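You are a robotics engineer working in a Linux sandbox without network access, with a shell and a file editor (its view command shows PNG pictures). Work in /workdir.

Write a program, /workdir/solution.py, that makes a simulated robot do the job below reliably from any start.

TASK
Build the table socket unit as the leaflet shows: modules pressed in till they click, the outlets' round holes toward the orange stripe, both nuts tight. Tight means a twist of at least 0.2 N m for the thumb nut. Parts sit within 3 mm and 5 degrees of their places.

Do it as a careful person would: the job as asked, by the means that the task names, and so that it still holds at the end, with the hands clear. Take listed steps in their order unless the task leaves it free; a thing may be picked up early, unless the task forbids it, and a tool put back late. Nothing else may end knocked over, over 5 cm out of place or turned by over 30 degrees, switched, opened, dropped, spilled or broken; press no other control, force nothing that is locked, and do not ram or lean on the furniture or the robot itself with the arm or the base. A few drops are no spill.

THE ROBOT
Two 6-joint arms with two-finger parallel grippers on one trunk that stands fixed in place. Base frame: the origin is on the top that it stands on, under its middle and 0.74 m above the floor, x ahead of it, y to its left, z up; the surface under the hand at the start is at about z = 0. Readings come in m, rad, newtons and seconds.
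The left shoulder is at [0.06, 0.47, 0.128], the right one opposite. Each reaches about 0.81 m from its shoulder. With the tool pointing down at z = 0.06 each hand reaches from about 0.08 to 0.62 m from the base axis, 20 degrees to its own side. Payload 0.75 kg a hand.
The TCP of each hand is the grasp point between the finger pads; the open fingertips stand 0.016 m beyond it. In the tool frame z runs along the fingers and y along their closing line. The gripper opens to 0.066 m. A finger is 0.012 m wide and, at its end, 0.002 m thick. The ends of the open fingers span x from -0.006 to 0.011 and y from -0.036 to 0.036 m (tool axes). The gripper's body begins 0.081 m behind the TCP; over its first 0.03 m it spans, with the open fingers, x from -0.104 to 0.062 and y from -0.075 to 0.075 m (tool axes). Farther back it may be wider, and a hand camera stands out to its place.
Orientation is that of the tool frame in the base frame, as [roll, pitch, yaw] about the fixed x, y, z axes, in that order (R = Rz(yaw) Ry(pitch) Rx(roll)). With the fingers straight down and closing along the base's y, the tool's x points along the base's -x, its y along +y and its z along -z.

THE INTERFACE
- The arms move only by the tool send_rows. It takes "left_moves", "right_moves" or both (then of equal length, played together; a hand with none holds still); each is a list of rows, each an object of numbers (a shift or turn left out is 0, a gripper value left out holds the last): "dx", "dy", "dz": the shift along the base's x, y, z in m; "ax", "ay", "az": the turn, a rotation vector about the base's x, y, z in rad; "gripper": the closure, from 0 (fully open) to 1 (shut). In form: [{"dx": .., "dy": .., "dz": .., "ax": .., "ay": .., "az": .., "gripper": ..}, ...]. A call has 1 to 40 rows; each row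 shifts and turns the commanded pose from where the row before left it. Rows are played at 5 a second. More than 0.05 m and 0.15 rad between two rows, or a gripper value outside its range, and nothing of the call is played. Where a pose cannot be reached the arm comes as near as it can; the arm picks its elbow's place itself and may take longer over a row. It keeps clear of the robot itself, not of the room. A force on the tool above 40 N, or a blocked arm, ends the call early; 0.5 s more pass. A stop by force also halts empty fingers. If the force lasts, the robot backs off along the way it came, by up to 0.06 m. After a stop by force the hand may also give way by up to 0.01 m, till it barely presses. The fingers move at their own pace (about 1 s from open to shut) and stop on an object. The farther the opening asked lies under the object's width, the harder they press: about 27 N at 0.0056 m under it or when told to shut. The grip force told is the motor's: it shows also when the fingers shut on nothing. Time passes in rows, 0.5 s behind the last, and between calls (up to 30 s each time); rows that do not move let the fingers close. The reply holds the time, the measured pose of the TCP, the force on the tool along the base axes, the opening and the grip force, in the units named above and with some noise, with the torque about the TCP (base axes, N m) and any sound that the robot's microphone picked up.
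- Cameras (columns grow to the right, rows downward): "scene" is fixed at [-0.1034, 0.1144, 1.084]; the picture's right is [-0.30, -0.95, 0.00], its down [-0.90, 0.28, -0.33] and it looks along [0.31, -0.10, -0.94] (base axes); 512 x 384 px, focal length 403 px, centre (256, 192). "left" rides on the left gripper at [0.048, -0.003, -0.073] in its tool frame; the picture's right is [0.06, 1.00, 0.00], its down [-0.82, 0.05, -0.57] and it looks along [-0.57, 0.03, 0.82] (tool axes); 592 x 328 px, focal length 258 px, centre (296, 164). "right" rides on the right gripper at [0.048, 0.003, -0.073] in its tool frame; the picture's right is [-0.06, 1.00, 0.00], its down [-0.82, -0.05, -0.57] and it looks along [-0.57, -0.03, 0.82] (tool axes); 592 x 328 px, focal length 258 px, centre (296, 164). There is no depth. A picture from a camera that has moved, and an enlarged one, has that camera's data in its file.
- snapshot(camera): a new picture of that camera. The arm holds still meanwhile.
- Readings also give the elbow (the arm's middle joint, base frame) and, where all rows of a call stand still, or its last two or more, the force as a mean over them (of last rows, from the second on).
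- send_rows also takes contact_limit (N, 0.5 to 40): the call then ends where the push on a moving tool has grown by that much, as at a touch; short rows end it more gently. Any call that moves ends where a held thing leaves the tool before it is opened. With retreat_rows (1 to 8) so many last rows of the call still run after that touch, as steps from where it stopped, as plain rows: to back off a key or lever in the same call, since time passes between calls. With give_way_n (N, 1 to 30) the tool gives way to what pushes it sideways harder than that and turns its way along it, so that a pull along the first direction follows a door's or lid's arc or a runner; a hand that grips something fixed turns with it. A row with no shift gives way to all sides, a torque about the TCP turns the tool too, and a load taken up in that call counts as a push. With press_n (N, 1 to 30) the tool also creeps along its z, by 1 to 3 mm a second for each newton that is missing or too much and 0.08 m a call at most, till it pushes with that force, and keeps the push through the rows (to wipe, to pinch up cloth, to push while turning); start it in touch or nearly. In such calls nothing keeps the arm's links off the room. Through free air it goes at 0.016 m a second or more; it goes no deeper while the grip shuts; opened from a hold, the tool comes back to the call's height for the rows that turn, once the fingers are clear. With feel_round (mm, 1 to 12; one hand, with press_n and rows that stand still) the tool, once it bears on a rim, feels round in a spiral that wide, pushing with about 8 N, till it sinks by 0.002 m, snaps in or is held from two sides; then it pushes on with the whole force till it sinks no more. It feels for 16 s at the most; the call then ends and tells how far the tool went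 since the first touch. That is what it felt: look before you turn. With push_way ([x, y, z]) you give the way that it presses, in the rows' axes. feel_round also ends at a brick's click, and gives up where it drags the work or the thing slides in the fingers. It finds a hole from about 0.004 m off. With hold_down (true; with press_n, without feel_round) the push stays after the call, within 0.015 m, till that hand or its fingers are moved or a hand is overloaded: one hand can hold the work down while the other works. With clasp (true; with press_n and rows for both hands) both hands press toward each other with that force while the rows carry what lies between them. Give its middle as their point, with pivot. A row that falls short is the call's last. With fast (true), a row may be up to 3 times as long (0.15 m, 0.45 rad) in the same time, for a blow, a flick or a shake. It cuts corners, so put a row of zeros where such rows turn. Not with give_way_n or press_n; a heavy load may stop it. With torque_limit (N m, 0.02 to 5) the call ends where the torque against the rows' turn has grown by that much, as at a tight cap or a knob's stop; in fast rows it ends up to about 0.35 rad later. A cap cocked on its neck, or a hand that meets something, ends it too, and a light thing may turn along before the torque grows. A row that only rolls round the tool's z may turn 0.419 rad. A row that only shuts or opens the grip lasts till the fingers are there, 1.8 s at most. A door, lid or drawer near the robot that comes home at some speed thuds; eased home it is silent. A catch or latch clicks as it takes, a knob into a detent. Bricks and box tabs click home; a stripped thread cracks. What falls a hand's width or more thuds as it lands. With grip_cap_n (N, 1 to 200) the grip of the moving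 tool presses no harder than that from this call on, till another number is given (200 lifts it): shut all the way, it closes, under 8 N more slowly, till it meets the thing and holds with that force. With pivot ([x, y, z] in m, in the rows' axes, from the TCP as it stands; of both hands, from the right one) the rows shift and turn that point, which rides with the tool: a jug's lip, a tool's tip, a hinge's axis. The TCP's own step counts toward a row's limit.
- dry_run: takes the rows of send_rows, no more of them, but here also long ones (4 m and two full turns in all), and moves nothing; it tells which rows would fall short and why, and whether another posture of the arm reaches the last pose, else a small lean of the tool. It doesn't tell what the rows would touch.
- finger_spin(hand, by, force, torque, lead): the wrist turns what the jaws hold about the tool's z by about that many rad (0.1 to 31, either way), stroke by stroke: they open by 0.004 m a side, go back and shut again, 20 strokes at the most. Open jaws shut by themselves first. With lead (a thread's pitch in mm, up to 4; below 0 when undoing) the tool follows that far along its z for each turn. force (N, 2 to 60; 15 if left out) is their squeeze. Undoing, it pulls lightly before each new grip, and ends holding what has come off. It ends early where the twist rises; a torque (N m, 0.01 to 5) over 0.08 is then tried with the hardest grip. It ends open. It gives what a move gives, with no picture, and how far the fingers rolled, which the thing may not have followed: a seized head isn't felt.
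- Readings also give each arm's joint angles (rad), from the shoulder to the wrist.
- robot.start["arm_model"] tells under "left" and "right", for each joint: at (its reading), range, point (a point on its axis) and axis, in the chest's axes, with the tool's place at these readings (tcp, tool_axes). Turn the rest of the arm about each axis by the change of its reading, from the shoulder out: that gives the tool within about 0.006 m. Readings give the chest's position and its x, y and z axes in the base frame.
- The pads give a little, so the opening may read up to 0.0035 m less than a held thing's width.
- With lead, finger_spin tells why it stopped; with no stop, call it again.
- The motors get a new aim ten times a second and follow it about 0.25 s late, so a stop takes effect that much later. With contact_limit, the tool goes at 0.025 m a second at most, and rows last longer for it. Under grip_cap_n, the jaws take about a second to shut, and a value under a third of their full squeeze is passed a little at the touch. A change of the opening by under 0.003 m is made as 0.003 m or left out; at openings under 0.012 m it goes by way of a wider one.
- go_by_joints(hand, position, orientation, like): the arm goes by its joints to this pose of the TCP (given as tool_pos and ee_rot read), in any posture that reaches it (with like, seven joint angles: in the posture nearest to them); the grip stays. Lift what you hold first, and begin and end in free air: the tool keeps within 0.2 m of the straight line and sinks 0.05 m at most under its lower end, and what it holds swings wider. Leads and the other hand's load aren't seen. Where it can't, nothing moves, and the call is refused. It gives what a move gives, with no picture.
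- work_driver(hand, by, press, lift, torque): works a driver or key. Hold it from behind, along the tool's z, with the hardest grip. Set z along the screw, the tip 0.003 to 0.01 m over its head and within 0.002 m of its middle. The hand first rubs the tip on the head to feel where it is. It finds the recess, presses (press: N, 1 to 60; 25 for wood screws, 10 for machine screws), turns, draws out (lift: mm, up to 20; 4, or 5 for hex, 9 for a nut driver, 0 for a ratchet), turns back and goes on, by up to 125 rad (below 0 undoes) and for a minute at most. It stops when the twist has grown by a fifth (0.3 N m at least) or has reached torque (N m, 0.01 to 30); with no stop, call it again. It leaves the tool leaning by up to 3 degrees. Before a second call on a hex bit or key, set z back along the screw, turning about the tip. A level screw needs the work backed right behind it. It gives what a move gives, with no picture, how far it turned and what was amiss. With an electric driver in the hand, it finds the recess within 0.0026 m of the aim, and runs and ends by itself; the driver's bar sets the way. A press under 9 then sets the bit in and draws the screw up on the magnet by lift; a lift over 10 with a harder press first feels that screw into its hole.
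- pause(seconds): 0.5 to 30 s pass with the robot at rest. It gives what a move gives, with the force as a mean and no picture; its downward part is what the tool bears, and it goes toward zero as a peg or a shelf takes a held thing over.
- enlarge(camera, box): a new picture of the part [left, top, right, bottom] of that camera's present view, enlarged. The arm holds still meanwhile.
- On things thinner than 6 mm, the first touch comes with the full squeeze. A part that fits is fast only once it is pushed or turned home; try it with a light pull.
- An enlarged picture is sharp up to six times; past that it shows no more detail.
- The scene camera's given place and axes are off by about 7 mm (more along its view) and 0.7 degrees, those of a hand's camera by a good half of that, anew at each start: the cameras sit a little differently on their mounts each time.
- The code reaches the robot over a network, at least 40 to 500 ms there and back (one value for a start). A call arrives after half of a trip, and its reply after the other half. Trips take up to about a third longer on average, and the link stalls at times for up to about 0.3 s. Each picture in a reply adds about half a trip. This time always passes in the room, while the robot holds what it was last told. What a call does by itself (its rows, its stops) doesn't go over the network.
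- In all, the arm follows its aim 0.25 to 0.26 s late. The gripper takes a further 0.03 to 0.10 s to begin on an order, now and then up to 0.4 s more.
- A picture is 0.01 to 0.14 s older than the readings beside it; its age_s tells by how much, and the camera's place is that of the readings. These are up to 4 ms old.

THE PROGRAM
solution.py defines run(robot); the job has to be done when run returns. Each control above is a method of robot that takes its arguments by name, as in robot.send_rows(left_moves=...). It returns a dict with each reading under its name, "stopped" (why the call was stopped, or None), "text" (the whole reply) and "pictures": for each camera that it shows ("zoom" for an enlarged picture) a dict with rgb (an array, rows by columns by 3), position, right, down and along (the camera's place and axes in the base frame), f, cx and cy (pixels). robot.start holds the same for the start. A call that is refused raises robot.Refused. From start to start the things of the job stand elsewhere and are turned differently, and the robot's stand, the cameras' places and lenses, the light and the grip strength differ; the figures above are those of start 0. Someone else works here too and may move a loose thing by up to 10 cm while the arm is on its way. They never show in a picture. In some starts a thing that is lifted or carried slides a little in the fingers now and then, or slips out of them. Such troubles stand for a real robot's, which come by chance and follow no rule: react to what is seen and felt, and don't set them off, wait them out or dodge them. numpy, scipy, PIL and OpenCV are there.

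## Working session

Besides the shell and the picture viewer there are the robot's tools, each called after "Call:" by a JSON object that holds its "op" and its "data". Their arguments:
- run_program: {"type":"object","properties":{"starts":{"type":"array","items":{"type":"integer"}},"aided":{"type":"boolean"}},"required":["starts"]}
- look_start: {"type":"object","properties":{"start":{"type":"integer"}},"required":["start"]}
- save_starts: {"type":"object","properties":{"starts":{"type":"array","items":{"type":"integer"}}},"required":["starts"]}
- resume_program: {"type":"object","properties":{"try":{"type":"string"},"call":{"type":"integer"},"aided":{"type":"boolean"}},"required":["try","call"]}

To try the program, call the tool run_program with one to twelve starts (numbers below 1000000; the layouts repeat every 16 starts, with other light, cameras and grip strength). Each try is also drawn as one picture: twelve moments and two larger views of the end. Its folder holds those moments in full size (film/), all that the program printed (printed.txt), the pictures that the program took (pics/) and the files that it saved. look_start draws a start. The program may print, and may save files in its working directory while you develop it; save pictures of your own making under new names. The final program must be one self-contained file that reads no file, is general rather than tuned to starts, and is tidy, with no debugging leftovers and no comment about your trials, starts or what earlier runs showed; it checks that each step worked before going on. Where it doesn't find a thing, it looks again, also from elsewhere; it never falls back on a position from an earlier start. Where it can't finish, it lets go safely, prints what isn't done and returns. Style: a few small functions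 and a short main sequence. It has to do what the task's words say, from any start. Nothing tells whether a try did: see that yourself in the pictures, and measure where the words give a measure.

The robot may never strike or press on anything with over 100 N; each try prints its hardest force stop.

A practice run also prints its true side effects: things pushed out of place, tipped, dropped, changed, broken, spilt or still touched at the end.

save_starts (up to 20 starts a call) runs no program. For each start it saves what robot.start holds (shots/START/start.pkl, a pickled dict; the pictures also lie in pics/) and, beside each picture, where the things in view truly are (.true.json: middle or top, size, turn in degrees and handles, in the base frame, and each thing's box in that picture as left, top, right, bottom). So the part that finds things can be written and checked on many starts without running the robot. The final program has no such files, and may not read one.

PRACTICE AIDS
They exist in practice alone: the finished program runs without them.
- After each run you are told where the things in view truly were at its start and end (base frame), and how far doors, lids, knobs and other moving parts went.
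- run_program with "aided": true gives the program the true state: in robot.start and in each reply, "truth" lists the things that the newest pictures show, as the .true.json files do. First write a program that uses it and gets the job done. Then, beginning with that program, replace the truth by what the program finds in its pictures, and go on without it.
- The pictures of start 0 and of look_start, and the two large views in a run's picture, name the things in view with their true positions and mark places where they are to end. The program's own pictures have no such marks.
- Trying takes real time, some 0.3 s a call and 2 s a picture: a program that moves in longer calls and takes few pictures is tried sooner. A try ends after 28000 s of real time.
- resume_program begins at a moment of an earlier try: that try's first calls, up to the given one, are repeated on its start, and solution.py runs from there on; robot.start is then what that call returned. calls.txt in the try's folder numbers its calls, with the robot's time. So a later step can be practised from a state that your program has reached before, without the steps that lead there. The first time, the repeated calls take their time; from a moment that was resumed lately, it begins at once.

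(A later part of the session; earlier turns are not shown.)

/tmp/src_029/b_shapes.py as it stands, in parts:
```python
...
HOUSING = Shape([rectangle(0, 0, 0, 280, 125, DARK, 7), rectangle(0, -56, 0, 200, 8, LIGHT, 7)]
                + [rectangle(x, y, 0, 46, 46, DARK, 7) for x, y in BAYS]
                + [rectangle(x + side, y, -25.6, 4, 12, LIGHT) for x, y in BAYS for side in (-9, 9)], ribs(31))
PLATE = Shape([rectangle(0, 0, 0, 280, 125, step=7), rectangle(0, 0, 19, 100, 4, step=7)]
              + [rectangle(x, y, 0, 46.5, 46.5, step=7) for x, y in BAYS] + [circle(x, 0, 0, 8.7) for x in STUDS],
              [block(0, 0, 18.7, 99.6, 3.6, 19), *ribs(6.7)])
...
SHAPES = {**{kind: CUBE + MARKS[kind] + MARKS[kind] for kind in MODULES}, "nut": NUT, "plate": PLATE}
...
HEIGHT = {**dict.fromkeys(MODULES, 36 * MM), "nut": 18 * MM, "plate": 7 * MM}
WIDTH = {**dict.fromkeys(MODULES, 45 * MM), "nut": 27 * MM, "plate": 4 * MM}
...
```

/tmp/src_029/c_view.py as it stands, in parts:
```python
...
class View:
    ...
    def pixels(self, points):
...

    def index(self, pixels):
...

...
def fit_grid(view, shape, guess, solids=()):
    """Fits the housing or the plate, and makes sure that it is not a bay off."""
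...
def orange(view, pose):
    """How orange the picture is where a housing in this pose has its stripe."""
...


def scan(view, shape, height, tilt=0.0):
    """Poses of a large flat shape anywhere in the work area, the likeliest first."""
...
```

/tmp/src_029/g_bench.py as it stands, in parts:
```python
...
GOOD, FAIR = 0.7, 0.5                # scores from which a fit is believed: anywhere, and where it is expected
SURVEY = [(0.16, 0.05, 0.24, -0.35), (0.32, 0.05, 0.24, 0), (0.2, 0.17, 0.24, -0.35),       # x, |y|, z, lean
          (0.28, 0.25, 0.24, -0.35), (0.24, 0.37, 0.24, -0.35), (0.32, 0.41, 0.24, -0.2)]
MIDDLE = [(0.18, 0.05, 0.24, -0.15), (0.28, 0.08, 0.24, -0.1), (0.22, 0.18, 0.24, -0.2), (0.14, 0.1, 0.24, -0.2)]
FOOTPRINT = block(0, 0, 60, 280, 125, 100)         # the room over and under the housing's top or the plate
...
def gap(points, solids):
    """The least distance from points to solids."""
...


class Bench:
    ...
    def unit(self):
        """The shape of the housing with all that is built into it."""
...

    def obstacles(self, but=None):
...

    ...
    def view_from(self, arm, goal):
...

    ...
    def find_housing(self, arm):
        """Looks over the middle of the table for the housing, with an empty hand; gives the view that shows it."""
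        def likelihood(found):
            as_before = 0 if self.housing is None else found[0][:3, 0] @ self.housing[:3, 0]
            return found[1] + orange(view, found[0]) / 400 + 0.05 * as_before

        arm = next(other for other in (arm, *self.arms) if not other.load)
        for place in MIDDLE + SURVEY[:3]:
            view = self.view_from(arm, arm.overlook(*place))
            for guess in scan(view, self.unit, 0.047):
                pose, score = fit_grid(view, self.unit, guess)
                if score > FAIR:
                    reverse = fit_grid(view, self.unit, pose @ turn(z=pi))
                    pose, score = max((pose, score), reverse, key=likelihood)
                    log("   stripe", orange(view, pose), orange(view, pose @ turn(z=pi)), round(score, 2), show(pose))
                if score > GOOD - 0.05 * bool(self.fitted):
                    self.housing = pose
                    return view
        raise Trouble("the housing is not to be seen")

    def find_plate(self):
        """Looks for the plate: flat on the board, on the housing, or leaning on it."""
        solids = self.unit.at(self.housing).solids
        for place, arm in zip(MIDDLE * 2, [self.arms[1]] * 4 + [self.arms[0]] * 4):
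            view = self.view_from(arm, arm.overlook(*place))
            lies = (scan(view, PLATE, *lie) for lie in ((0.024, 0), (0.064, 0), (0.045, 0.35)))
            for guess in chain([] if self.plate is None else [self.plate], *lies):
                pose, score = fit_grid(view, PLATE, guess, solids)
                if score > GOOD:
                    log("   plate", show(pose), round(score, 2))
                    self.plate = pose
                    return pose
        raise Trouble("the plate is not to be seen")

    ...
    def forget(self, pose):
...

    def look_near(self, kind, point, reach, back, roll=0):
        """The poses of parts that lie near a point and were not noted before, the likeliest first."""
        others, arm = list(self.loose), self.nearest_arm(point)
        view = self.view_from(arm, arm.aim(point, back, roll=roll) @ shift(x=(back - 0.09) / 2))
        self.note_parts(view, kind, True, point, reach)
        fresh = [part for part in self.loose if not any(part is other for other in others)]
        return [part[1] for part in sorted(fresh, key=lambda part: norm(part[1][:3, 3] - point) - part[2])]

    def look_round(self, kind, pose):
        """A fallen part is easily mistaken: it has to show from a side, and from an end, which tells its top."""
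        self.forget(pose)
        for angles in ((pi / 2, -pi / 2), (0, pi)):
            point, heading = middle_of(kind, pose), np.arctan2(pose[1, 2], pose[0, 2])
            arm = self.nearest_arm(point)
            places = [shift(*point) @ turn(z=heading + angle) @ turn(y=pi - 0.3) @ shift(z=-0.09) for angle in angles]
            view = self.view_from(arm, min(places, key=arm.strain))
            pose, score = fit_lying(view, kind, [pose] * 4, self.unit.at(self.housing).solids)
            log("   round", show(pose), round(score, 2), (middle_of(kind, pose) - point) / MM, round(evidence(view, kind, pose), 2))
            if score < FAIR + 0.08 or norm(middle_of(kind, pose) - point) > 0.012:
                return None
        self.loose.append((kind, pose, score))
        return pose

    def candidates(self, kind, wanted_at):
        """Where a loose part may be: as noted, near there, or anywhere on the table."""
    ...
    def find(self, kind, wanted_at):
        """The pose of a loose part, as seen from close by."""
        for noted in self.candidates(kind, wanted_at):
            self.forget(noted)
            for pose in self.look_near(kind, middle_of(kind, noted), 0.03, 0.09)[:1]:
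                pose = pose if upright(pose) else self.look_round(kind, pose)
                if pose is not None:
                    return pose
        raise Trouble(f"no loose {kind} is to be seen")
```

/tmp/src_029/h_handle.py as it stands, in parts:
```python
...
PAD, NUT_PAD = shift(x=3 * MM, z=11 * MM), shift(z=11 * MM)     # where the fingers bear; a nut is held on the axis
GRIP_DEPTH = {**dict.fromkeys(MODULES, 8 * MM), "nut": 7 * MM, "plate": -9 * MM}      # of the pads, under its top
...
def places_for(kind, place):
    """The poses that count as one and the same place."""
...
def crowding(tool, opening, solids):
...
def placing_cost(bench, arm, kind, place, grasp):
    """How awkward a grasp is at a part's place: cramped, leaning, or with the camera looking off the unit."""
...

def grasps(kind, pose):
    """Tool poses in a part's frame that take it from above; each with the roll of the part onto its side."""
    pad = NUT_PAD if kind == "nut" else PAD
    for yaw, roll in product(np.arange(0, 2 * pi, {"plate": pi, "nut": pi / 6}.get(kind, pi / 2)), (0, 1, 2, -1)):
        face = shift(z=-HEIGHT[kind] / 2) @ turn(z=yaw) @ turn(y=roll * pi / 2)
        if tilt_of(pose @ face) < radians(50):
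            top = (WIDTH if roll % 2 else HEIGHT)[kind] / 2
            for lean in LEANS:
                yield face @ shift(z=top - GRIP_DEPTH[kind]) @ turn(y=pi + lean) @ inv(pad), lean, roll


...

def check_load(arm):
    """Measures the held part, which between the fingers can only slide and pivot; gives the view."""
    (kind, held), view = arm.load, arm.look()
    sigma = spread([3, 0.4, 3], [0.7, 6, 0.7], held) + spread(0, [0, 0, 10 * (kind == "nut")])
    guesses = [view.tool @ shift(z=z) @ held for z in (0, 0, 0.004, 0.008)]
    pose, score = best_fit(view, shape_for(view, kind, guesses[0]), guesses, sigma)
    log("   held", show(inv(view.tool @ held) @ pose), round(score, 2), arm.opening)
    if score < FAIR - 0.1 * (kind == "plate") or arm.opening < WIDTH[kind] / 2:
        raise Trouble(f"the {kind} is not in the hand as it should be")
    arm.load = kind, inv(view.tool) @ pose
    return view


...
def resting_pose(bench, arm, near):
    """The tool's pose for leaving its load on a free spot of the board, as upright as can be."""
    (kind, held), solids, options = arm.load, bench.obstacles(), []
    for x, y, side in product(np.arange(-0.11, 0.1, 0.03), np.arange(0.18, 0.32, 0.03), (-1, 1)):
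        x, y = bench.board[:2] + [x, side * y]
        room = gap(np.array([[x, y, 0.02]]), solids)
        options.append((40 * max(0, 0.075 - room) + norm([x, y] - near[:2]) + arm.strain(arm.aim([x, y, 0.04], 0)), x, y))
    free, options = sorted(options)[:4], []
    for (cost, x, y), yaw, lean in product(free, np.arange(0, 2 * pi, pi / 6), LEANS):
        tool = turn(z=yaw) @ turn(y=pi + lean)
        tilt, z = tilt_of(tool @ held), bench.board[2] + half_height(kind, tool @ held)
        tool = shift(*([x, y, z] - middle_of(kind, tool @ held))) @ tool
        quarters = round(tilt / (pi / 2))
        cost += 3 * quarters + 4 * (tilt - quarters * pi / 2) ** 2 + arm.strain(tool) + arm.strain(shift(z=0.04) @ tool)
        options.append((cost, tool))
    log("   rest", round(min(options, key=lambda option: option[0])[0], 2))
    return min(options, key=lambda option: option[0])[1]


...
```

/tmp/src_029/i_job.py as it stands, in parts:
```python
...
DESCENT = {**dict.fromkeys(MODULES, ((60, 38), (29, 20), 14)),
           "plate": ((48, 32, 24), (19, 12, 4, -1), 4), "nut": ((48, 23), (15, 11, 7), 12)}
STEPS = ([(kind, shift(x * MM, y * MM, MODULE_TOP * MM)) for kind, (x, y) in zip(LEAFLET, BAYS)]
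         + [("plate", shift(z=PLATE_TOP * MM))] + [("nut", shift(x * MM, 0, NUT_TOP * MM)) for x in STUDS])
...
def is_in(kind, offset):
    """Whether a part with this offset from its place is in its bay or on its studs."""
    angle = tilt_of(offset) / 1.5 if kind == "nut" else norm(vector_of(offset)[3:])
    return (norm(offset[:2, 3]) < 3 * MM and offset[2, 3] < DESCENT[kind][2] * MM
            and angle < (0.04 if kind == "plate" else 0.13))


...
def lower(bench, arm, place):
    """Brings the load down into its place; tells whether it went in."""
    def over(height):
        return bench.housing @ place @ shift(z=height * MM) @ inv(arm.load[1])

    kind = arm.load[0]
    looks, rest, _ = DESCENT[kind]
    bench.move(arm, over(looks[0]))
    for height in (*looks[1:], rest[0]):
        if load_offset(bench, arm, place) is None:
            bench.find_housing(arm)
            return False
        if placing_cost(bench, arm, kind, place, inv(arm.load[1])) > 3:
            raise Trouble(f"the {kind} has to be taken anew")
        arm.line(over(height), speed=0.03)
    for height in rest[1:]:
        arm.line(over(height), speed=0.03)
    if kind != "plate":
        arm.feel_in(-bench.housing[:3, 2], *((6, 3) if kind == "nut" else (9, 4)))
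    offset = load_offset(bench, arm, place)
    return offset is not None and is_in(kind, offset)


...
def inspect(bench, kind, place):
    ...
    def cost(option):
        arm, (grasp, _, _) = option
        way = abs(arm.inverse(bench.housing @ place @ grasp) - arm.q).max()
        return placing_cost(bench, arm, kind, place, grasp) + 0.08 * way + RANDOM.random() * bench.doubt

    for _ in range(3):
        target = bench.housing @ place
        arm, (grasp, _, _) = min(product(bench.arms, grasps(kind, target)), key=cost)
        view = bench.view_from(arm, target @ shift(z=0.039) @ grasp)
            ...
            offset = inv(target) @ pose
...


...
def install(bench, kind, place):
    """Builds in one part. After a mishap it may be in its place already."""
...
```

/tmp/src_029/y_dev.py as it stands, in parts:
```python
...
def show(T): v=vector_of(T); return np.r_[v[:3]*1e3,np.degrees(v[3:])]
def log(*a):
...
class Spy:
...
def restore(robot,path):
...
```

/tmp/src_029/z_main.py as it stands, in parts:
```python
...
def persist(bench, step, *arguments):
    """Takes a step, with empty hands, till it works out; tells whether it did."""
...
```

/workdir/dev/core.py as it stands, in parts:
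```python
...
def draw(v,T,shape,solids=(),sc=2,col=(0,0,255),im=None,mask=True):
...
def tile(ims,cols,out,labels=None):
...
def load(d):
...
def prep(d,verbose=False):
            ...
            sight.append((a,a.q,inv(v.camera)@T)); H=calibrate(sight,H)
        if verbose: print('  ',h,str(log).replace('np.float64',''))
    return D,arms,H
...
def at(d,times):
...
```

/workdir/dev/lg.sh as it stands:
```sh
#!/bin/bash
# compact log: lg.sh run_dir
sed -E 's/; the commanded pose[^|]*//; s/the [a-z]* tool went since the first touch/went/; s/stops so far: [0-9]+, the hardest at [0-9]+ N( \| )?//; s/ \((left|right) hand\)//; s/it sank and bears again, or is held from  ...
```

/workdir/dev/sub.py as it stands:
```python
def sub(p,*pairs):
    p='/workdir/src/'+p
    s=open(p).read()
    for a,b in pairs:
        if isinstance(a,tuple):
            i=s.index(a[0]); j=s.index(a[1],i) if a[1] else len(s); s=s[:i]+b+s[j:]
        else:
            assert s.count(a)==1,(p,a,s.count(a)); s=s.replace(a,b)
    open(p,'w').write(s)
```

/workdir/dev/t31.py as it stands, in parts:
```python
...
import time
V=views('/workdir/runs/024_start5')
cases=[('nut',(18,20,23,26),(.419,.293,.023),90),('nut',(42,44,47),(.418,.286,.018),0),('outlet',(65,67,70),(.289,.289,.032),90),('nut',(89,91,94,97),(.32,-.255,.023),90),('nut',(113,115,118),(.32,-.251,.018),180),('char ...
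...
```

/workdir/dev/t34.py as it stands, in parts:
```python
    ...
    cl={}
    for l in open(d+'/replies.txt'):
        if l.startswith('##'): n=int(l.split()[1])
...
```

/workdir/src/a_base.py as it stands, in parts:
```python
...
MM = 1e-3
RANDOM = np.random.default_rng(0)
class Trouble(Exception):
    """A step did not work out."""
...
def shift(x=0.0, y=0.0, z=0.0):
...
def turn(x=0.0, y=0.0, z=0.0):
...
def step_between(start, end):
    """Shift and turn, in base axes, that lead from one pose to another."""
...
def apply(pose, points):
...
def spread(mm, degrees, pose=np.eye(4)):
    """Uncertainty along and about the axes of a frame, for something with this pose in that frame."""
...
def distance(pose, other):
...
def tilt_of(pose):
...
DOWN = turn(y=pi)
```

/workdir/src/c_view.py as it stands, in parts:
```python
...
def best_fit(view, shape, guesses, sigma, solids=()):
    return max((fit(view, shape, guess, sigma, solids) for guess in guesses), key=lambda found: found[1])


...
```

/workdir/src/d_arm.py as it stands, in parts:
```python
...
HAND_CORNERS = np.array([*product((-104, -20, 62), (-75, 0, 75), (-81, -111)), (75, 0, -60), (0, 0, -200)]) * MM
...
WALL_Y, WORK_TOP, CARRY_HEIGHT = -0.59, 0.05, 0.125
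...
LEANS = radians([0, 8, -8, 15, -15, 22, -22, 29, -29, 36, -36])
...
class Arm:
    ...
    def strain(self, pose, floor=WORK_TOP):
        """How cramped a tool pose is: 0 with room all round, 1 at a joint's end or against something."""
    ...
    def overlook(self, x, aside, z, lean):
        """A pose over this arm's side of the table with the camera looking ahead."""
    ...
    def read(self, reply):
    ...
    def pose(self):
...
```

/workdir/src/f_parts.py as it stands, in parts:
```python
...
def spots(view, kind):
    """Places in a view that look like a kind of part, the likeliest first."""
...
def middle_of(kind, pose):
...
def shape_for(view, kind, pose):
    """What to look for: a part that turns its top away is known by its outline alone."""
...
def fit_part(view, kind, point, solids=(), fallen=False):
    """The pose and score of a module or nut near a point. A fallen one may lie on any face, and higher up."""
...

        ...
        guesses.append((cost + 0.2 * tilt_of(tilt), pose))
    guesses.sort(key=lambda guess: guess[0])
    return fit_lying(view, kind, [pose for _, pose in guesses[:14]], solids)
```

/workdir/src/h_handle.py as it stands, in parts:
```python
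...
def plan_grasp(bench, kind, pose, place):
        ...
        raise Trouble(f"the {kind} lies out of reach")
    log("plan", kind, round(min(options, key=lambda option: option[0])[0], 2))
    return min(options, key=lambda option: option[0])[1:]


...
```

```bash
cd /workdir; sed -i 's/key=lambda found: found\[1\])$/key=itemgetter(1))/; s/key=lambda guess: guess\[0\])/key=itemgetter(0))/; s/key=lambda option: option\[0\])/key=itemgetter(0))/' src/[cfh]_*.py
cat > dev/t36.py <<'E'
exec(open('/workdir/dev/core.py').read())
import time
ims=[];lab=[]
for d,k,kind,ts,c in (('runs/029_start37',2,'network',[494,507,517,527,538,562],(.289,-.005)),('runs/029_start51',0,'charger',[284,296,300,307,320,337],(.22,.04))):
    S=pickle.load(open(f'{d}/state_{k}.pkl','rb')); unit=sum((SHAPES[k].at(p) for k,p in S['fitted']),HOUSING).at(S['housing'])
    for v in at(d,ts):
        sp=[p for p in spots(v,kind) if norm(p[:2]-c)<.05]
        if not sp: print('nospot'); continue
        t=time.time(); T,s=fit_part(v,kind,sp[0],unit.solids,True)
        print(kind,v.s['n'],round(s,2),middle_of(kind,T)*1e3,T[2,:3],round(time.time()-t,1),flush=True)
        im=draw(v,T,shape_for(v,kind,T),unit.solids,sc=3,mask=False); p=(v.pixels(middle_of(kind,T)[None])[0]*3).astype(int)
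        im=cv2.copyMakeBorder(im,250,250,250,250,0); ims.append(im[p[1]+50:p[1]+450,p[0]+50:p[0]+450]); lab.append(f'{s:.2f}')
tile(ims,4,'/tmp/a.png',lab)
E
(OMP_NUM_THREADS=1 python dev/t31.py > /tmp/o0 & OMP_NUM_THREADS=1 python dev/t36.py; wait); cat /tmp/o0
```

```text
network 184 0.83 [289.64  -7.38  58.65] [ 0.66 -0.75 -0.01] 1.9
network 188 0.79 [289.5   -6.24  60.38] [ 0.67 -0.74 -0.  ] 1.8
network 192 0.85 [290.08  -7.39  58.13] [ 0.67 -0.74 -0.01] 1.9
network 194 0.85 [288.61  -7.47  63.4 ] [ 0.71  0.7  -0.  ] 1.8
network 197 0.65 [289.75  -6.28  58.95] [ 0.64 -0.77  0.03] 2.2
network 205 0.73 [291.33  -3.97  29.9 ] [ 1.   -0.04 -0.  ] 1.9
charger 73 0.79 [214.72  45.95  54.33] [0.77 0.63 0.01] 1.9
charger 77 0.83 [214.47  46.63  56.3 ] [0.59 0.81 0.02] 1.8
charger 79 0.77 [214.44  46.59  55.4 ] [0.61 0.79 0.03] 1.9
charger 81 0.8 [208.58  48.05  27.12] [-0.    0.01 -1.  ] 1.7
charger 85 0.83 [213.99  46.58  55.69] [ 0.77 -0.63 -0.02] 1.9
charger 92 0.74 [213.07  44.5   60.18] [-0.67 -0.74 -0.05] 1.6
nut 90 18 s0.70 t92 d[-2  0 -2] sp1 ok | 20 s0.74 t92 d[-3  0  0] sp3 ok | 23 s0.63 t92 d[-3  0  0] sp3 ok | 26 s0.85 t88 d[-3  0 -1] sp3 ok 2.6
nut 0 42 s0.76 t7 d[-3  1  2] sp2 ok | 44 s0.76 t3 d[-2  0 -2] sp2 ok | 47 s0.72 t2 d[-2  0 -2] sp2 ok 2.7
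outlet 90 65 s0.90 t93 d[-1  0 -3] sp3 ok | 67 s0.87 t89 d[-3  0 -2] sp7 ok | 70 s0.76 t89 d[-1  1  1] sp27 ok 2.5
nut 90 89 s0.68 t92 d[-7  3  0] sp7 ok | 91 s0.67 t91 d[-7  3  1] sp7 ok | 94 s0.59 t92 d[-7  2  2] sp9 ok | 97 s0.73 t84 d[-6  1  0] sp4 ok 2.7
nut 180 113 s0.87 t166 d[-2  1  6] sp2 ok | 115 s0.82 t179 d[-1  1  1] sp2 ok | 118 s0.79 t178 d[-2  0  2] sp1 ok 2.7
charger 90 136 s0.87 t90 d[3 1 4] sp3 ok | 138 s0.83 t103 d[2 5 0] sp3 ok | 141 s0.82 t88 d[-2  1  1] sp6 ok | 144 s0.74 t92 d[-1  0  1] sp6 ok 2.0
charger 180 159 s0.80 t179 d[-2 -3 18] sp2 ok | 161 s0.87 t180 d[0 1 0] sp2 ok | 164 s0.89 t179 d[-1  2 -1] sp0 ok 1.8
```

View /tmp/a.png

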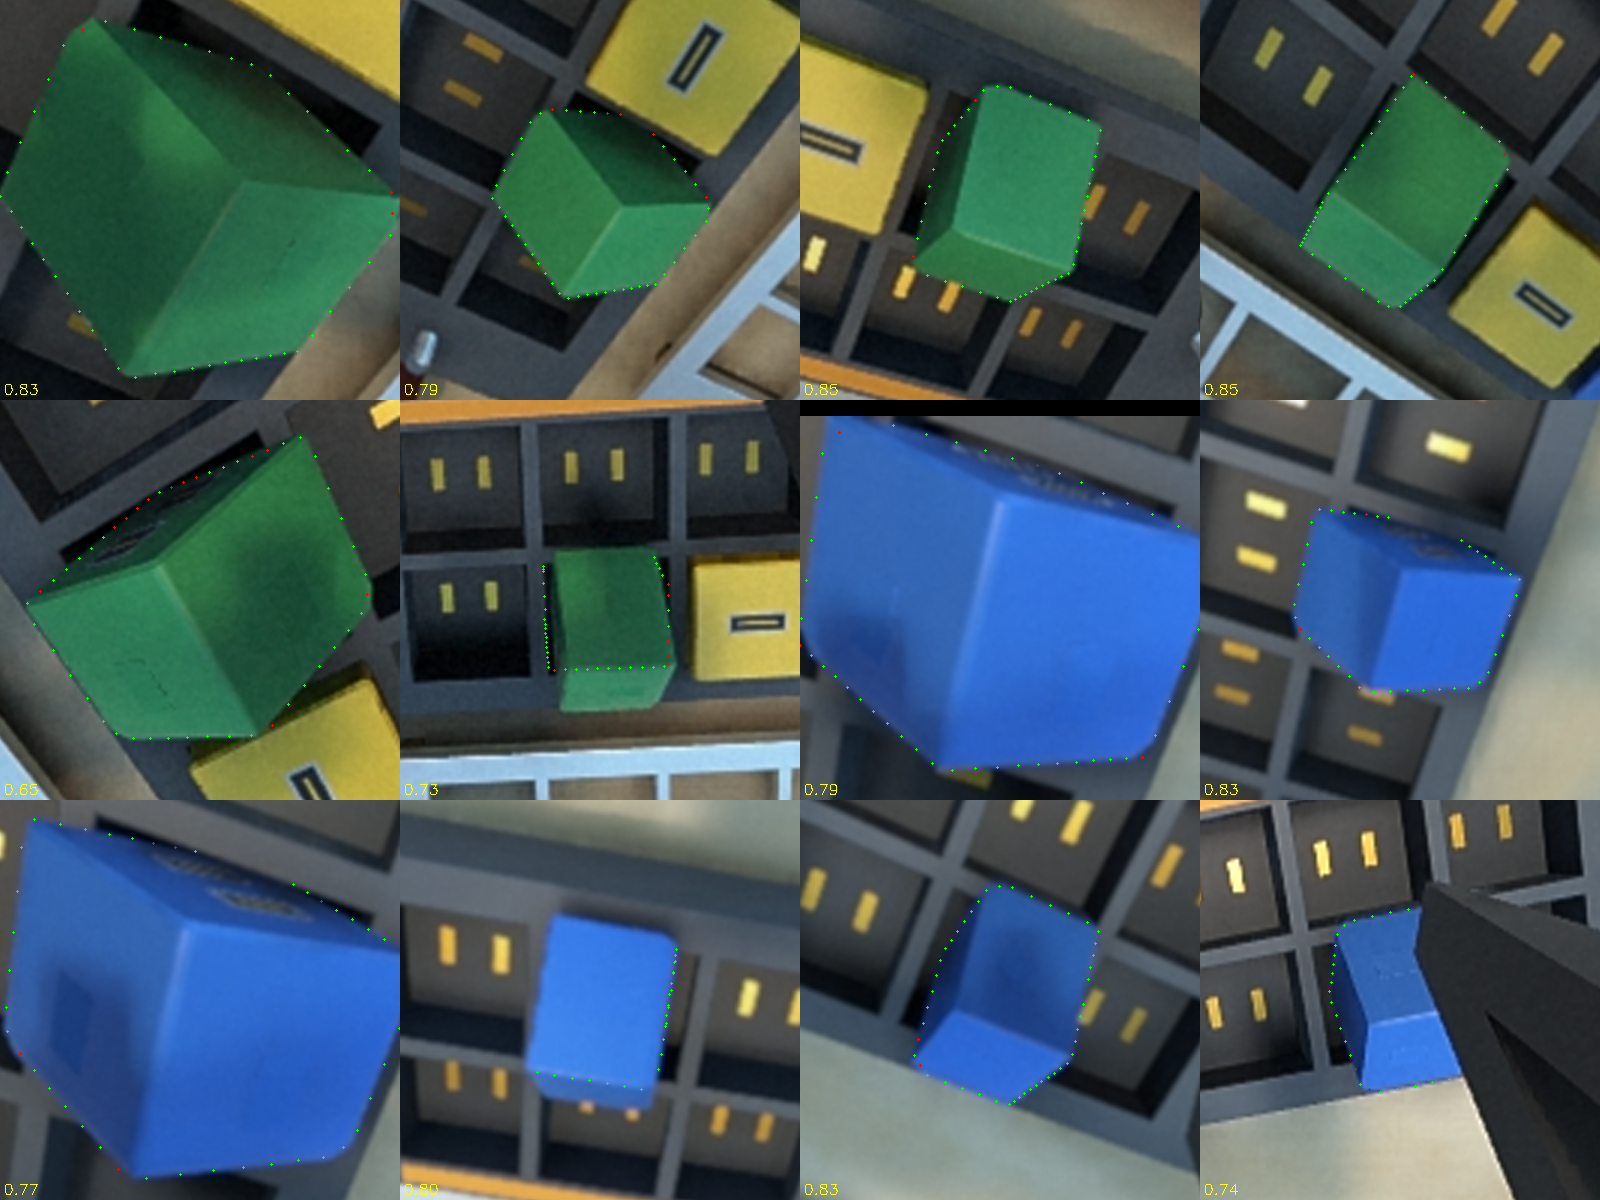

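```bash
cd /workdir; python - <<'E'
exec(open('dev/sub.py').read())
sub('h_handle.py',
(("def grasps(kind, pose):","def check_load"),
'''def strain_at(bench, arm, tool):
    """The strain in and just over a pose. Once only nuts lie about, the hand may come lower away from the unit."""
    clear = bench.plate is None and gap(apply(tool, HAND_CORNERS), [bench.housing @ FOOTPRINT]) > 0.04
    return sum(arm.strain(shift(z=z) @ tool, 0.015 if clear else WORK_TOP) for z in (0, 0.04))


def grasps(kind, pose):
    """Tool poses in a part's frame that take it from above, by two sides or by its top and underside."""
    pad = NUT_PAD if kind == "nut" else PAD
    rolls = [turn(y=k * pi / 2) for k in range(4)] + [turn(z=k * pi / 4) @ turn(x=side * pi / 2)
                                                      for k, side in product((0, 1), (-1, 1))]
    for yaw, roll in product(np.arange(0, 2 * pi, {"plate": pi, "nut": pi / 6}.get(kind, pi / 2)), rolls):
        face = shift(z=-HEIGHT[kind] / 2) @ turn(z=yaw) @ roll
        if tilt_of(pose @ face) < radians(50 if abs(roll[2, 1]) < 0.5 else 25):
            top = (HEIGHT if abs(roll[2, 2]) > 0.5 else WIDTH)[kind] / 2
            for lean in LEANS:
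                yield face @ shift(z=top - GRIP_DEPTH[kind]) @ turn(y=pi + lean) @ inv(pad)


def resting_cost(grasp):
    """How awkward a grasp is for setting a part down: one that lies wrong has to be taken aslant, to tip it up."""
    tilt = tilt_of(DOWN @ grasp)
    return tilt ** 2 if tilt < 0.8 else 4 * (tilt if tilt < 2.3 else tilt - 2)


def plan_grasp(bench, kind, pose, place):
    """The arm, grasp and opening that take a part with most room, and whether it can then go straight in."""
    solids, options = bench.obstacles(but=pose), []
    for arm, grasp in product(bench.arms, grasps(kind, pose)):
        cost = strain_at(bench, arm, pose @ grasp) + RANDOM.random() * bench.doubt
        if cost < 3:
            crowded, margin = min((crowding(pose @ grasp, WIDTH[kind] + margin, solids) + extra, margin)
                                  for margin, extra in ((0.014, 0), (0.007, 0.15)))
            direct = min(placing_cost(bench, arm, kind, same, grasp) for same in places_for(kind, place))
            by_rest = 2 + resting_cost(grasp)
            options.append((cost + crowded + min(direct, by_rest), arm, grasp, margin, direct < by_rest))
    if not options:
        raise Trouble(f"the {kind} lies out of reach")
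    log("plan", kind, round(min(options, key=itemgetter(0))[0], 2))
    return min(options, key=itemgetter(0))[1:]


'''),
("        cost += 3 * quarters + 4 * (tilt - quarters * pi / 2) ** 2 + arm.strain(tool) + arm.strain(shift(z=0.04) @ tool)\n        options.append((cost, tool))",
 "        options.append((cost + 3 * quarters + 4 * (tilt - quarters * pi / 2) ** 2 + strain_at(bench, arm, tool), tool))"))
sub('i_job.py',
("norm(offset[:2, 3]) < 3 * MM and offset[2, 3] < DESCENT[kind][2] * MM","norm(offset[:2, 3]) < 3 * MM and -3.5 < offset[2, 3] / MM < DESCENT[kind][2]"),
("        arm, (grasp, _, _) = option\n","        arm, grasp = option\n"),
("        arm, (grasp, _, _) = min(","        arm, grasp = min("),
("        bench.find_housing(arm)\n    raise Trouble(\"the housing is not to be made out from close by\")\n","        bench.find_housing(arm)\n    return None\n"))
sub('g_bench.py',
(("        arm = next(other for other in (arm","    def find_plate"),
'''        arm = next(other for other in (arm, *self.arms) if not other.load)
        for place in MIDDLE + SURVEY[:3]:
            view, best = self.view_from(arm, arm.overlook(*place)), (None, 0)
            for guess in scan(view, self.unit, 0.047):
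                found = fit_grid(view, self.unit, guess)
                if found[1] > FAIR:
                    best = max(best, max(found, fit_grid(view, self.unit, found[0] @ turn(z=pi)), key=likelihood),
                               key=itemgetter(1))
                    log("   stripe", orange(view, best[0]), orange(view, best[0] @ turn(z=pi)), round(best[1], 2), show(best[0]))
                if best[1] > GOOD:
                    break
            as_before = self.fitted and best[1] > FAIR and norm(best[0] - self.housing) < 0.1 and distance(best[0], self.housing) < 0.02
            if best[1] > GOOD - 0.05 * bool(self.fitted) or as_before:
                self.housing = best[0]
                return view
        raise Trouble("the housing is not to be seen")

'''))
E
cat > /tmp/v.py <<'E'
exec(open('/workdir/dev/core.py').read())
import time
for d,ts in (('runs/029_start47',[1034,1061,1094]),('runs/029_start40',[1237,1316,1352,1449]),('runs/029_start43',[2273,2046]),('runs/029_start46',[823,771])):
    S=pickle.load(open(f'{d}/state_8.pkl','rb')); unit=sum((SHAPES[k].at(p) for k,p in S['fitted']),HOUSING).at(S['housing'])
    for v in at(d,ts):
        t=time.time()
        lies=(scan(v,PLATE,*lie) for lie in ((0.024,0),(0.064,0),(0.045,.35)))
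        R=[fit_grid(v,PLATE,g,unit.solids) for g in chain(*lies)]
        print(d,v.s['n'],round(time.time()-t,1),[(k,round(s,2),show(p).round().astype(int).tolist()) for k,(p,s) in enumerate(R) if s>.62],flush=True)
E
python /tmp/v.py | sed 's/np.float64//g'
```

```text
runs/029_start47 465 9.4 [(2, (0.68), [203, 27, 43, 7, 3, 50]), (3, (0.7), [211, 35, 35, 0, 6, -129]), (4, (0.71), [203, 27, 41, -4, 7, -130]), (7, (0.68), [209, 32, 27, 3, -6, 51]), (12, (0.89), [203, 30, 66, 13, 4, 50]), (14, (0.89), [203, 30, 66, -5, 16, -129]), (18, (0.68), [203, 27, 44, 7, 3, 50])]
runs/029_start47 476 9.6 [(3, (0.73), [204, 25, 27, 1, 3, 49]), (4, (0.7), [204, 25, 26, -4, 0, -131]), (5, (0.67), [210, 35, 37, 1, 7, -129]), (7, (0.68), [210, 35, 37, 5, -1, 51]), (14, (0.89), [203, 30, 66, -5, 16, -129])]
runs/029_start47 490 9.9 [(1, (0.68), [202, 27, 42, 7, 1, 50]), (2, (0.72), [203, 27, 41, -3, 7, -130]), (4, (0.7), [211, 36, 32, -2, 4, -130]), (6, (0.72), [210, 35, 35, 5, 0, 51]), (14, (0.88), [203, 30, 66, 13, 4, 50]), (15, (0.88), [202, 30, 66, -5, 16, -129])]
runs/029_start40 489 10.4 [(0, (0.91), [341, 10, 55, -1, 16, -5]), (1, (0.91), [341, 10, 55, 25, 1, 174]), (2, (0.91), [341, 10, 55, -1, 16, -5]), (4, (0.72), [337, 11, 57, 24, 2, 174]), (7, (0.91), [341, 10, 55, 25, 1, 174]), (11, (0.72), [337, 11, 57, 24, 2, 174]), (13, (0.72), [337, 11, 57, -1, 16, -4]), (14, (0.91), [341, 10, 55, -1, 16, -5]), (16, (0.91), [341, 10, 55, 25, 1, 174]), (18, (0.91), [341, 10, 55, -1, 16, -5]), (19, (0.91), [341, 10, 55, 25, 1, 174]), (20, (0.87), [498, -31, 24, 45, 21, 122]), (21, (0.91), [341, 10, 55, -1, 16, -5])]
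runs/029_start40 506 10.1 [(0, (0.88), [343, 9, 55, 25, 1, 173]), (1, (0.88), [343, 9, 55, -1, 16, -5]), (8, (0.88), [343, 9, 55, -1, 16, -5]), (9, (0.88), [343, 9, 55, 25, 1, 173]), (11, (0.88), [343, 9, 55, -1, 16, -5]), (18, (0.69), [339, 10, 56, 23, 1, 173]), (22, (0.88), [343, 9, 55, -1, 16, -5]), (23, (0.88), [343, 9, 55, 25, 1, 173])]
runs/029_start40 514 10.0 [(0, (0.9), [343, 9, 55, 25, 1, 173]), (3, (0.9), [343, 9, 55, -1, 16, -5]), (11, (0.9), [343, 9, 55, 25, 1, 173])]
runs/029_start40 535 10.3 [(23, (0.9), [408, 191, 93, 33, 37, 80])]
runs/029_start43 704 9.4 [(0, (0.89), [364, -17, 54, 23, 1, 171]), (2, (0.89), [364, -17, 54, -1, 15, -8]), (3, (0.89), [364, -17, 54, 23, 1, 171]), (4, (0.69), [363, -17, 54, 0, 17, -7]), (5, (0.89), [364, -17, 54, -1, 15, -8]), (9, (0.89), [364, -17, 54, -1, 15, -8]), (11, (0.89), [364, -17, 54, 23, 1, 171]), (18, (0.89), [364, -17, 54, -1, 15, -8]), (19, (0.89), [364, -17, 54, 23, 1, 171])]
runs/029_start43 647 9.2 [(0, (0.92), [427, -29, 27, 0, 0, 90]), (1, (0.92), [427, -29, 27, 0, 0, -90]), (2, (0.92), [427, -28, 27, 0, 0, 90]), (3, (0.63), [427, 18, 27, 0, 0, -90]), (4, (0.92), [427, -28, 27, 0, 0, -90]), (5, (0.91), [427, -29, 27, 0, 0, 90]), (16, (0.65), [267, -30, 55, 16, -17, -89]), (17, (0.92), [427, -29, 27, 0, 0, 90]), (18, (0.92), [427, -29, 27, 0, 0, -90])]
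runs/029_start46 390 9.5 [(0, (0.85), [373, 12, 44, 5, 13, 44]), (1, (0.85), [373, 12, 44, -16, 6, -135]), (7, (0.62), [380, 12, 33, -15, 2, -135]), (9, (0.85), [373, 12, 45, 5, 13, 44]), (12, (0.85), [373, 12, 45, -16, 6, -135]), (20, (0.85), [373, 12, 45, 5, 13, 44])]
runs/029_start46 363 9.7 [(0, (0.88), [422, 20, 22, 0, 0, -91]), (1, (0.87), [422, 20, 22, 0, 0, 89]), (2, (0.88), [422, 20, 22, 0, 0, -91]), (3, (0.88), [424, 20, 21, 1, 0, -90]), (5, (0.88), [424, 20, 21, 0, -1, 90]), (10, (0.87), [422, 20, 23, 0, 0, 89]), (15, (0.87), [422, 20, 23, 0, 0, -91]), (22, (0.83), [444, -41, 66, 32, 29, 91])]
```

```bash
cd /workdir; grep -h "   plate \[" runs/02[3-9]_start*/log.txt | awk '{print $NF}' | sort | uniq -c | tr '\n' ' '; echo; grep -h "   stripe" runs/02[58]_start*/log.txt | awk '{print $5}' | sort | uniq -c | tr '\n' ' '
python - <<'E'
exec(open('dev/sub.py').read())
sub('g_bench.py',
("                if score > GOOD:\n                    log(\"   plate\"","                if score > GOOD + 0.1 - self.doubt / 5 and tilt_of(pose) < 0.5:\n                    log(\"   plate\""),
("            places = [shift(*point) @ turn(z=heading + angle)","            places = [shift(*point) @ turn(z=heading + angle)"),
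("for angles in ((pi / 2, -pi / 2), (0, pi)):","for angles in ((1.2, -1.2, pi - 1.2, pi + 1.2), (0, pi)):"),
("        for noted in self.candidates(kind, wanted_at):\n","        for noted, roll in zip(self.candidates(kind, wanted_at), cycle((0, 0.8, -0.8))):\n"),
("0.03, 0.09)[:1]","0.03, 0.09, roll)[:1]"),
("def look_near(self, kind, point, reach, back, roll=0):","def look_near(self, kind, point, reach, back, roll):"))
E
sed -n 50,80p src/g_bench.py
```

```text
      1 0.71       1 0.72       2 0.73       1 0.83       3 0.84       1 0.85       2 0.86       3 0.87       4 0.88      10 0.89      16 0.9      33 0.91      17 0.92       1 0.93 
      1 0.51       3 0.69       1 0.71       1 0.74       1 0.75       3 0.76       6 0.77       3 0.78       5 0.79       4 0.8       2 0.81       1 0.82       4 0.83       4 0.84       4 0.85       2 0.86       5 0.87       3 0.88      10 0.89      17 0.9       6 0.91       4 0.92       5 0.93       5 0.94       7 0.95 
    def nearest_arm(self, point):
        return min(self.arms, key=lambda arm: norm(arm.shoulder - point))

    def find_housing(self, arm):
        """Looks over the middle of the table for the housing, with an empty hand; gives the view that shows it."""
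        def likelihood(found):
            as_before = 0 if self.housing is None else found[0][:3, 0] @ self.housing[:3, 0]
            return found[1] + orange(view, found[0]) / 400 + 0.05 * as_before

        arm = next(other for other in (arm, *self.arms) if not other.load)
        for place in MIDDLE + SURVEY[:3]:
            view, best = self.view_from(arm, arm.overlook(*place)), (None, 0)
            for guess in scan(view, self.unit, 0.047):
                found = fit_grid(view, self.unit, guess)
                if found[1] > FAIR:
                    best = max(best, max(found, fit_grid(view, self.unit, found[0] @ turn(z=pi)), key=likelihood),
                               key=itemgetter(1))
                    log("   stripe", orange(view, best[0]), orange(view, best[0] @ turn(z=pi)), round(best[1], 2), show(best[0]))
                if best[1] > GOOD:
                    break
            as_before = self.fitted and best[1] > FAIR and norm(best[0] - self.housing) < 0.1 and distance(best[0], self.housing) < 0.02
            if best[1] > GOOD - 0.05 * bool(self.fitted) or as_before:
                self.housing = best[0]
                return view
        raise Trouble("the housing is not to be seen")

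    def find_plate(self):
        """Looks for the plate: flat on the board, on the housing, or leaning on it."""
        solids = self.unit.at(self.housing).solids
        for place, arm in zip(MIDDLE * 2, [self.arms[1]] * 4 + [self.arms[0]] * 4):
```

```bash
cd /workdir; python - <<'E'
exec(open('dev/sub.py').read())
sub('g_bench.py',
(("            view, best = self.view_from(arm, arm.overlook(*place)), (None, 0)","    def find_plate"),
'''            view, pose, score = self.view_from(arm, arm.overlook(*place)), None, 0
            for guess in scan(view, self.unit, 0.047):
                found = fit_grid(view, self.unit, guess)
                if found[1] > max(FAIR, score):
                    pose, score = max(found, fit_grid(view, self.unit, found[0] @ turn(z=pi)), key=likelihood)
                    log("   stripe", orange(view, pose), orange(view, pose @ turn(z=pi)), round(score, 2), show(pose))
                if score > GOOD:
                    break
            unmoved = self.fitted and score and (abs(step_between(self.housing, pose)) < spread(10, 3)).all()
            if score > GOOD - 0.05 * bool(self.fitted) or unmoved:
                self.housing = pose
                return view
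        raise Trouble("the housing is not to be seen")

'''))
E
cat > dev/mk_drops.py <<'E'
# builds a resume solution for several (run, drop index); prints the call numbers
import sys,re,os,glob,pickle
cases={}
for a in sys.argv[1:]:
    d,k=a.split(':'); d='/workdir/runs/'+d; L=open(d+'/log.txt').read().split('\n')
    idx=[i for i,l in enumerate(L) if ' DROP ' in l or 'TROUBLE the held' in l][int(k)]; t=float(L[idx][1:L[idx].index(']')])
    cl={}; side={}
    for l in open(d+'/replies.txt'):
        if l.startswith('##'): n=int(l.split()[1]); side[n]='left' if 'left' in l else 'right'
        if l.startswith('clock'): cl[n]=float(l.split()[1])
    n=min(cl,key=lambda k:abs(cl[k]-t))
    tag=max(int(re.findall(r'state_(\d+)',f)[0]) for f in glob.glob(d+'/state_*.pkl') if pickle.load(open(f,'rb'))['n']<n)
    cases[cl[n]]=(f'{d}/state_{tag}.pkl',side[n],tag); print(a,'call',n,'clock',cl[n],'step',tag)
s=open('/workdir/src/z_main.py').read(); s=s[:s.index('def run')]
s+=f'''
CASES={cases}
ATTEMPTS=4
def run(robot):
    path,side,tag=CASES[min(CASES,key=lambda c:abs(c-robot.start['clock']))]
    robot=Spy(robot); bench=restore(robot,path); kind,place=STEPS[tag]
    arm=bench.arms[side=='right']; arm.load=(kind,np.eye(4))
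    same=[p for p in bench.loose if p[0]==kind]
    if len(same)==1: bench.forget(same[0][1])
    first=[1]
    def step(bench,kind,place):
        if first: first.pop(); raise Trouble('resumed')
        install(bench,kind,place)
    print('OK' if persist(bench,step,kind,place) else 'FAILED')
    persist(bench,stand_clear)
'''
open('/tmp/e_drops.py','w').write(s); os.system('bash /workdir/dev/build.sh /tmp/e_drops.py')
E
python dev/mk_drops.py 029_start37:-1 029_start51:-1 029_start47:-1 029_start40:-1 029_start44:-1 029_start43:-3; python dev/undef.py
```

```text
029_start37:-1 call 174 clock 467.3 step 2
029_start51:-1 call 64 clock 263.8 step 0
029_start47:-1 call 456 clock 1016.7 step 8
029_start40:-1 call 481 clock 1222.2 step 8
029_start44:-1 call 641 clock 1748.9 step 10
029_start43:-3 call 277 clock 893.4 step 2
undefined {} unused ['get_bearings', 'now', 'run']
```

```bash
cd /workdir; python dev/mk_drops.py 029_start37:-1 029_start51:-1 029_start47:-1 029_start40:-1 029_start44:-1 029_start43:-1; grep -c . runs/029_start43/calls.txt; sed -n 172,175p runs/029_start37/calls.txt | cut -c1-150
```

```text
029_start37:-1 call 174 clock 467.3 step 2
029_start51:-1 call 64 clock 263.8 step 0
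029_start47:-1 call 456 clock 1016.7 step 8
029_start40:-1 call 481 clock 1222.2 step 8
029_start44:-1 call 641 clock 1748.9 step 10
029_start43:-1 call 804 clock 2683.3 step 10
1398
172 459.9 s send_rows
173 460.1 s snapshot
174 467.3 s send_rows
175 469.0 s send_rows
```

Call:
{"op": "resume_program", "data": {"try": "029_start51", "call": 64, "aided": true}}

```text
start 51: the program ran to its end; ended at 476 s after 101 calls; force stops 0; side effects: none; picture: runs/030_start51/film.png
truly, at the start (base frame, m): socket housing middle [0.191, 0.014, 0.036], turned -83.0 degrees; face plate middle [0.423, 0.022, 0.03], turned -90.0 degrees; fuse module middle [0.309, -0.338, 0.027], turned -14.0 degrees; outlet module middle [0.438, 0.316, 0.027], turned 74.0 degrees; outlet module middle [0.41, -0.173, 0.027], turned 178.0 degrees; outlet module middle [0.32, 0.383, 0.027], turned 136.0 degrees; charger module middle [0.174, -0.24, 0.023], turned -94.0 degrees; video module middle [0.249, 0.302, 0.027], turned -90.0 degrees; network module middle [0.31, 0.224, 0.027], turned -77.0 degrees; audio module middle [0.319, -0.25, 0.027], turned 131.0 degrees; thumb nut middle [0.499, 0.286, 0.014], turned 26.0 degrees; thumb nut middle [0.442, -0.23, 0.018], turned 2.0 degrees; socket kit board middle [0.34, 0.022, 0.009], turned -90.0 degrees; socket unit leaflet middle [0.615, 0.029, 0.133], turned -89.0 degrees
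truly, at the end (base frame, m): socket housing middle [0.19, 0.014, 0.036], turned -83.0 degrees; face plate middle [0.423, 0.022, 0.03], turned -90.0 degrees; fuse module middle [0.309, -0.338, 0.027], turned -14.0 degrees; outlet module middle [0.438, 0.316, 0.027], turned 74.0 degrees; outlet module middle [0.41, -0.173, 0.027], turned 178.0 degrees; outlet module middle [0.32, 0.383, 0.027], turned 136.0 degrees; charger module middle [0.206, 0.094, 0.04], turned 97.0 degrees; video module middle [0.249, 0.302, 0.027], turned -90.0 degrees; network module middle [0.31, 0.224, 0.027], turned -77.0 degrees; audio module middle [0.319, -0.25, 0.027], turned 131.0 degrees; thumb nut middle [0.499, 0.286, 0.014], turned 26.0 degrees; thumb nut middle [0.442, -0.23, 0.018], turned 2.0 degrees
Mishap: resumed
OK
```

```bash
cd /workdir; bash dev/lg.sh runs/030_start51 | cut -c1-150 | head -60
```

```text
[265] ===== charger 0
[271] TROUBLE resumed
[271] ===== charger 1
[282] H [-0.02 0.13 0.48 0.17 0.05 -0.03] 0.75
[282] seat [-1.38 0.19 -8.36 -0.36 0.55 -0.07] 0.46
[285] part charger [216.95 28.13 54.54 86.18 -34.37 45.1 ] 0.79 True True 0.3
[292] round [219.03 27.35 51.76 40.68 97.59 -88.63] 0.73 [ 1.72 -0.83 -2.23] 0.3
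[297] round [ 212.22 64.05 55.14 -28.38 -103.22 -100.85] 0.49 [-1.74 1.07 2.5 ] 0.6
[302] stripe 163.1515 0 0.88 [192.53 13.85 43.08 2.91 -3.58 -82.5 ]
[308] part charger [ 212.56 64.66 57.83 -29.41 -101.33 -102.37] 0.82 True True 0.41
[313] part charger [ 216.32 27.71 53.19 45.42 -104.73 107.23] 0.84 True True 0.3
[321] round [219.5 27.74 51.4 85.42 34.51 -21.13] 0.7 [ 2.63 -0.05 -1.69] 0.3
[326] round [212.57 64.16 55.03 -87.2 24.67 36.64] 0.42 [-1.97 0.78 2.74] 0.63
[331] part charger [208.09 47.79 9.39 178.5 12.66 0.12] 0.85 True True 0.3
[339] part charger [212.56 64.57 55.69 -87.42 25.17 36.83] 0.87 True True 0.28
[349] round [ 212.51 64.51 55.72 -29.06 -106.16 -99.44] 0.86 [ 0.03 -0.05 0.73] 0.3
[355] round [212.27 64.35 56.18 -88.6 24.37 35.87] 0.86 [-0.26 -0.17 0.08] 0.65
[355] plan charger 8.28
[355] left [ 11.79 -21.55 18. -88.68 -18.04 18.04] 0.014 False [212.27 64.35 56.18 -88.6 24.37 35.87]
[360] pregrasp [-0.98 -2.28 0.21 -0.55 0.74 -0.82] 0.87
[367] held [ 3.11 2.86 0.51 -0.21 0.37 5.63] 0.76 0.0347
[367] rest 3.59
[367] set down [398.65 233.41 54.42 0. 158. 0. ] [413.12 251.92 29.75 -90.1 5.5 4.92]
[381] part charger [416.41 215.37 22.3 72.45 -69.48 68.34] 0.76 True True 0.3
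[385] round [416.42 216.2 26. 67.88 72.28 -69.02] 0.83 [-0.09 0.84 3.32] 0.3
[391] round [413.3 253.35 28.18 -91.39 -0.64 1.44] 0.84 [-2.2 1.17 2.28] 0.54
[391] plan charger 6.3
[391] left [ 0. -25.58 15.29 -47.49 47.49 80.62] 0.014 False [413.3 253.35 28.18 -91.39 -0.64 1.44]
[393] pregrasp [ 0.39 0.16 -1.33 0.02 -0.27 -0.18] 0.78
[401] held [-0.15 -0.76 0.37 1.51 0.11 0.54] 0.87 0.0437
[401] rest 1.74
[401] set down [ 412.82 254.13 47.26 111.02 -111.02 28.71] [ 412.97 224.79 47.39 0.4 47.19 -173.19]
[422] part charger [ 412.36 246.69 40.38 4.03 -0.78 -179.89] 0.88 True True 0.74
[422] plan charger 0.02
[422] left [ 3. 0. -3. -0. -0. -180.] 0.014 True [ 412.36 246.69 40.38 4.03 -0.78 -179.89]
[427] pregrasp [-0.5 -0.29 0.9 -0.3 -2.36 0.03] 0.91
[434] held [ 1.32 0.05 -0.72 -0.14 -0.26 0.02] 0.85 0.0437
[440] held [ 0.04 -0.01 0.12 0.15 -0.2 -0.02] 0.89 0.0437
[440] H [-0.18 0.3 0.6 0.22 0.08 -0.1 ] 0.82
[440] at [-0.41 -2.52 61.43 1.56 -0.23 -0.17]
[442] held [ 0.08 -0.01 0.15 0.11 0.01 -0.14] 0.88 0.0437
[442] H [0.06 0.51 0.08 0.14 0.04 0.05] 0.89
[442] at [ 0.74 0.24 38.96 0.31 -0.32 -0.19]
[449] # 83 send_rows went: [0.0006, 0.0, -0.0074] | row 2: SANK
[449] held [-0.22 -0.03 2.7 -0.21 0.34 0.13] 0.84 0.0437
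[449] H [-0.61 -0. 0.14 -0.4 -0.16 0. ] 0.85
[449] at [-0.13 0.35 6.61 -0.94 0.65 0.08]
[455] H [ 0.78 -0.2 -0.08 0.23 0.17 0.03] 0.84
[455] seat [-0.18 -0.08 6.73 0.62 -0.85 0.16] 0.92
[462] # 92 send_rows heard: snap
[467] H [-0.34 0.15 -0.05 0.02 -0.13 0.01] 0.89
[467] seat [ 0.02 0.2 -1.65 0.6 -0.71 0.3 ] 0.89
[467] ===== stand_clear 0
```

Call:
{"op": "resume_program", "data": {"try": "029_start37", "call": 174, "aided": true}}

```text
start 37: the program ran to its end; ended at 648 s after 84 calls; force stops 0; side effects: none; picture: runs/031_start37/film.png
truly, at the start (base frame, m): socket housing middle [0.262, 0.022, 0.038], turned -90.0 degrees; face plate middle [0.423, 0.022, 0.03], turned -90.0 degrees; fuse module middle [0.251, -0.172, 0.027], turned 91.0 degrees; outlet module middle [0.367, 0.303, 0.027], turned 15.0 degrees; outlet module middle [0.382, -0.157, 0.027], turned -167.0 degrees; outlet module middle [0.224, 0.402, 0.025], turned -176.0 degrees; charger module middle [0.429, -0.226, 0.027], turned -175.0 degrees; video module middle [0.184, 0.311, 0.026], turned -26.0 degrees; network module middle [0.349, 0.198, 0.027], turned 176.0 degrees; audio module middle [0.372, -0.359, 0.025], turned -163.0 degrees; thumb nut middle [0.486, 0.286, 0.018], turned -136.0 degrees; thumb nut middle [0.377, -0.212, 0.018], turned -176.0 degrees; socket kit board middle [0.34, 0.022, 0.009], turned -90.0 degrees; socket unit leaflet middle [0.605, -0.02, 0.133], turned -89.0 degrees
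truly, at the end (base frame, m): socket housing middle [0.262, 0.022, 0.038], turned -90.0 degrees; face plate middle [0.423, 0.022, 0.03], turned -90.0 degrees; fuse module middle [0.251, -0.172, 0.027], turned 91.0 degrees; outlet module middle [0.367, 0.303, 0.027], turned 15.0 degrees; outlet module middle [0.382, -0.157, 0.027], turned -167.0 degrees; outlet module middle [0.224, 0.402, 0.024], turned -177.0 degrees; charger module middle [0.288, 0.1, 0.041], turned -90.0 degrees; video module middle [0.288, 0.048, 0.041], turned -90.0 degrees; network module middle [0.288, -0.004, 0.041], turned 90.0 degrees; audio module middle [0.372, -0.36, 0.024], turned -163.0 degrees; thumb nut middle [0.486, 0.286, 0.018], turned -136.0 degrees; thumb nut middle [0.377, -0.212, 0.018], turned -176.0 degrees
Mishap: resumed
OK
```

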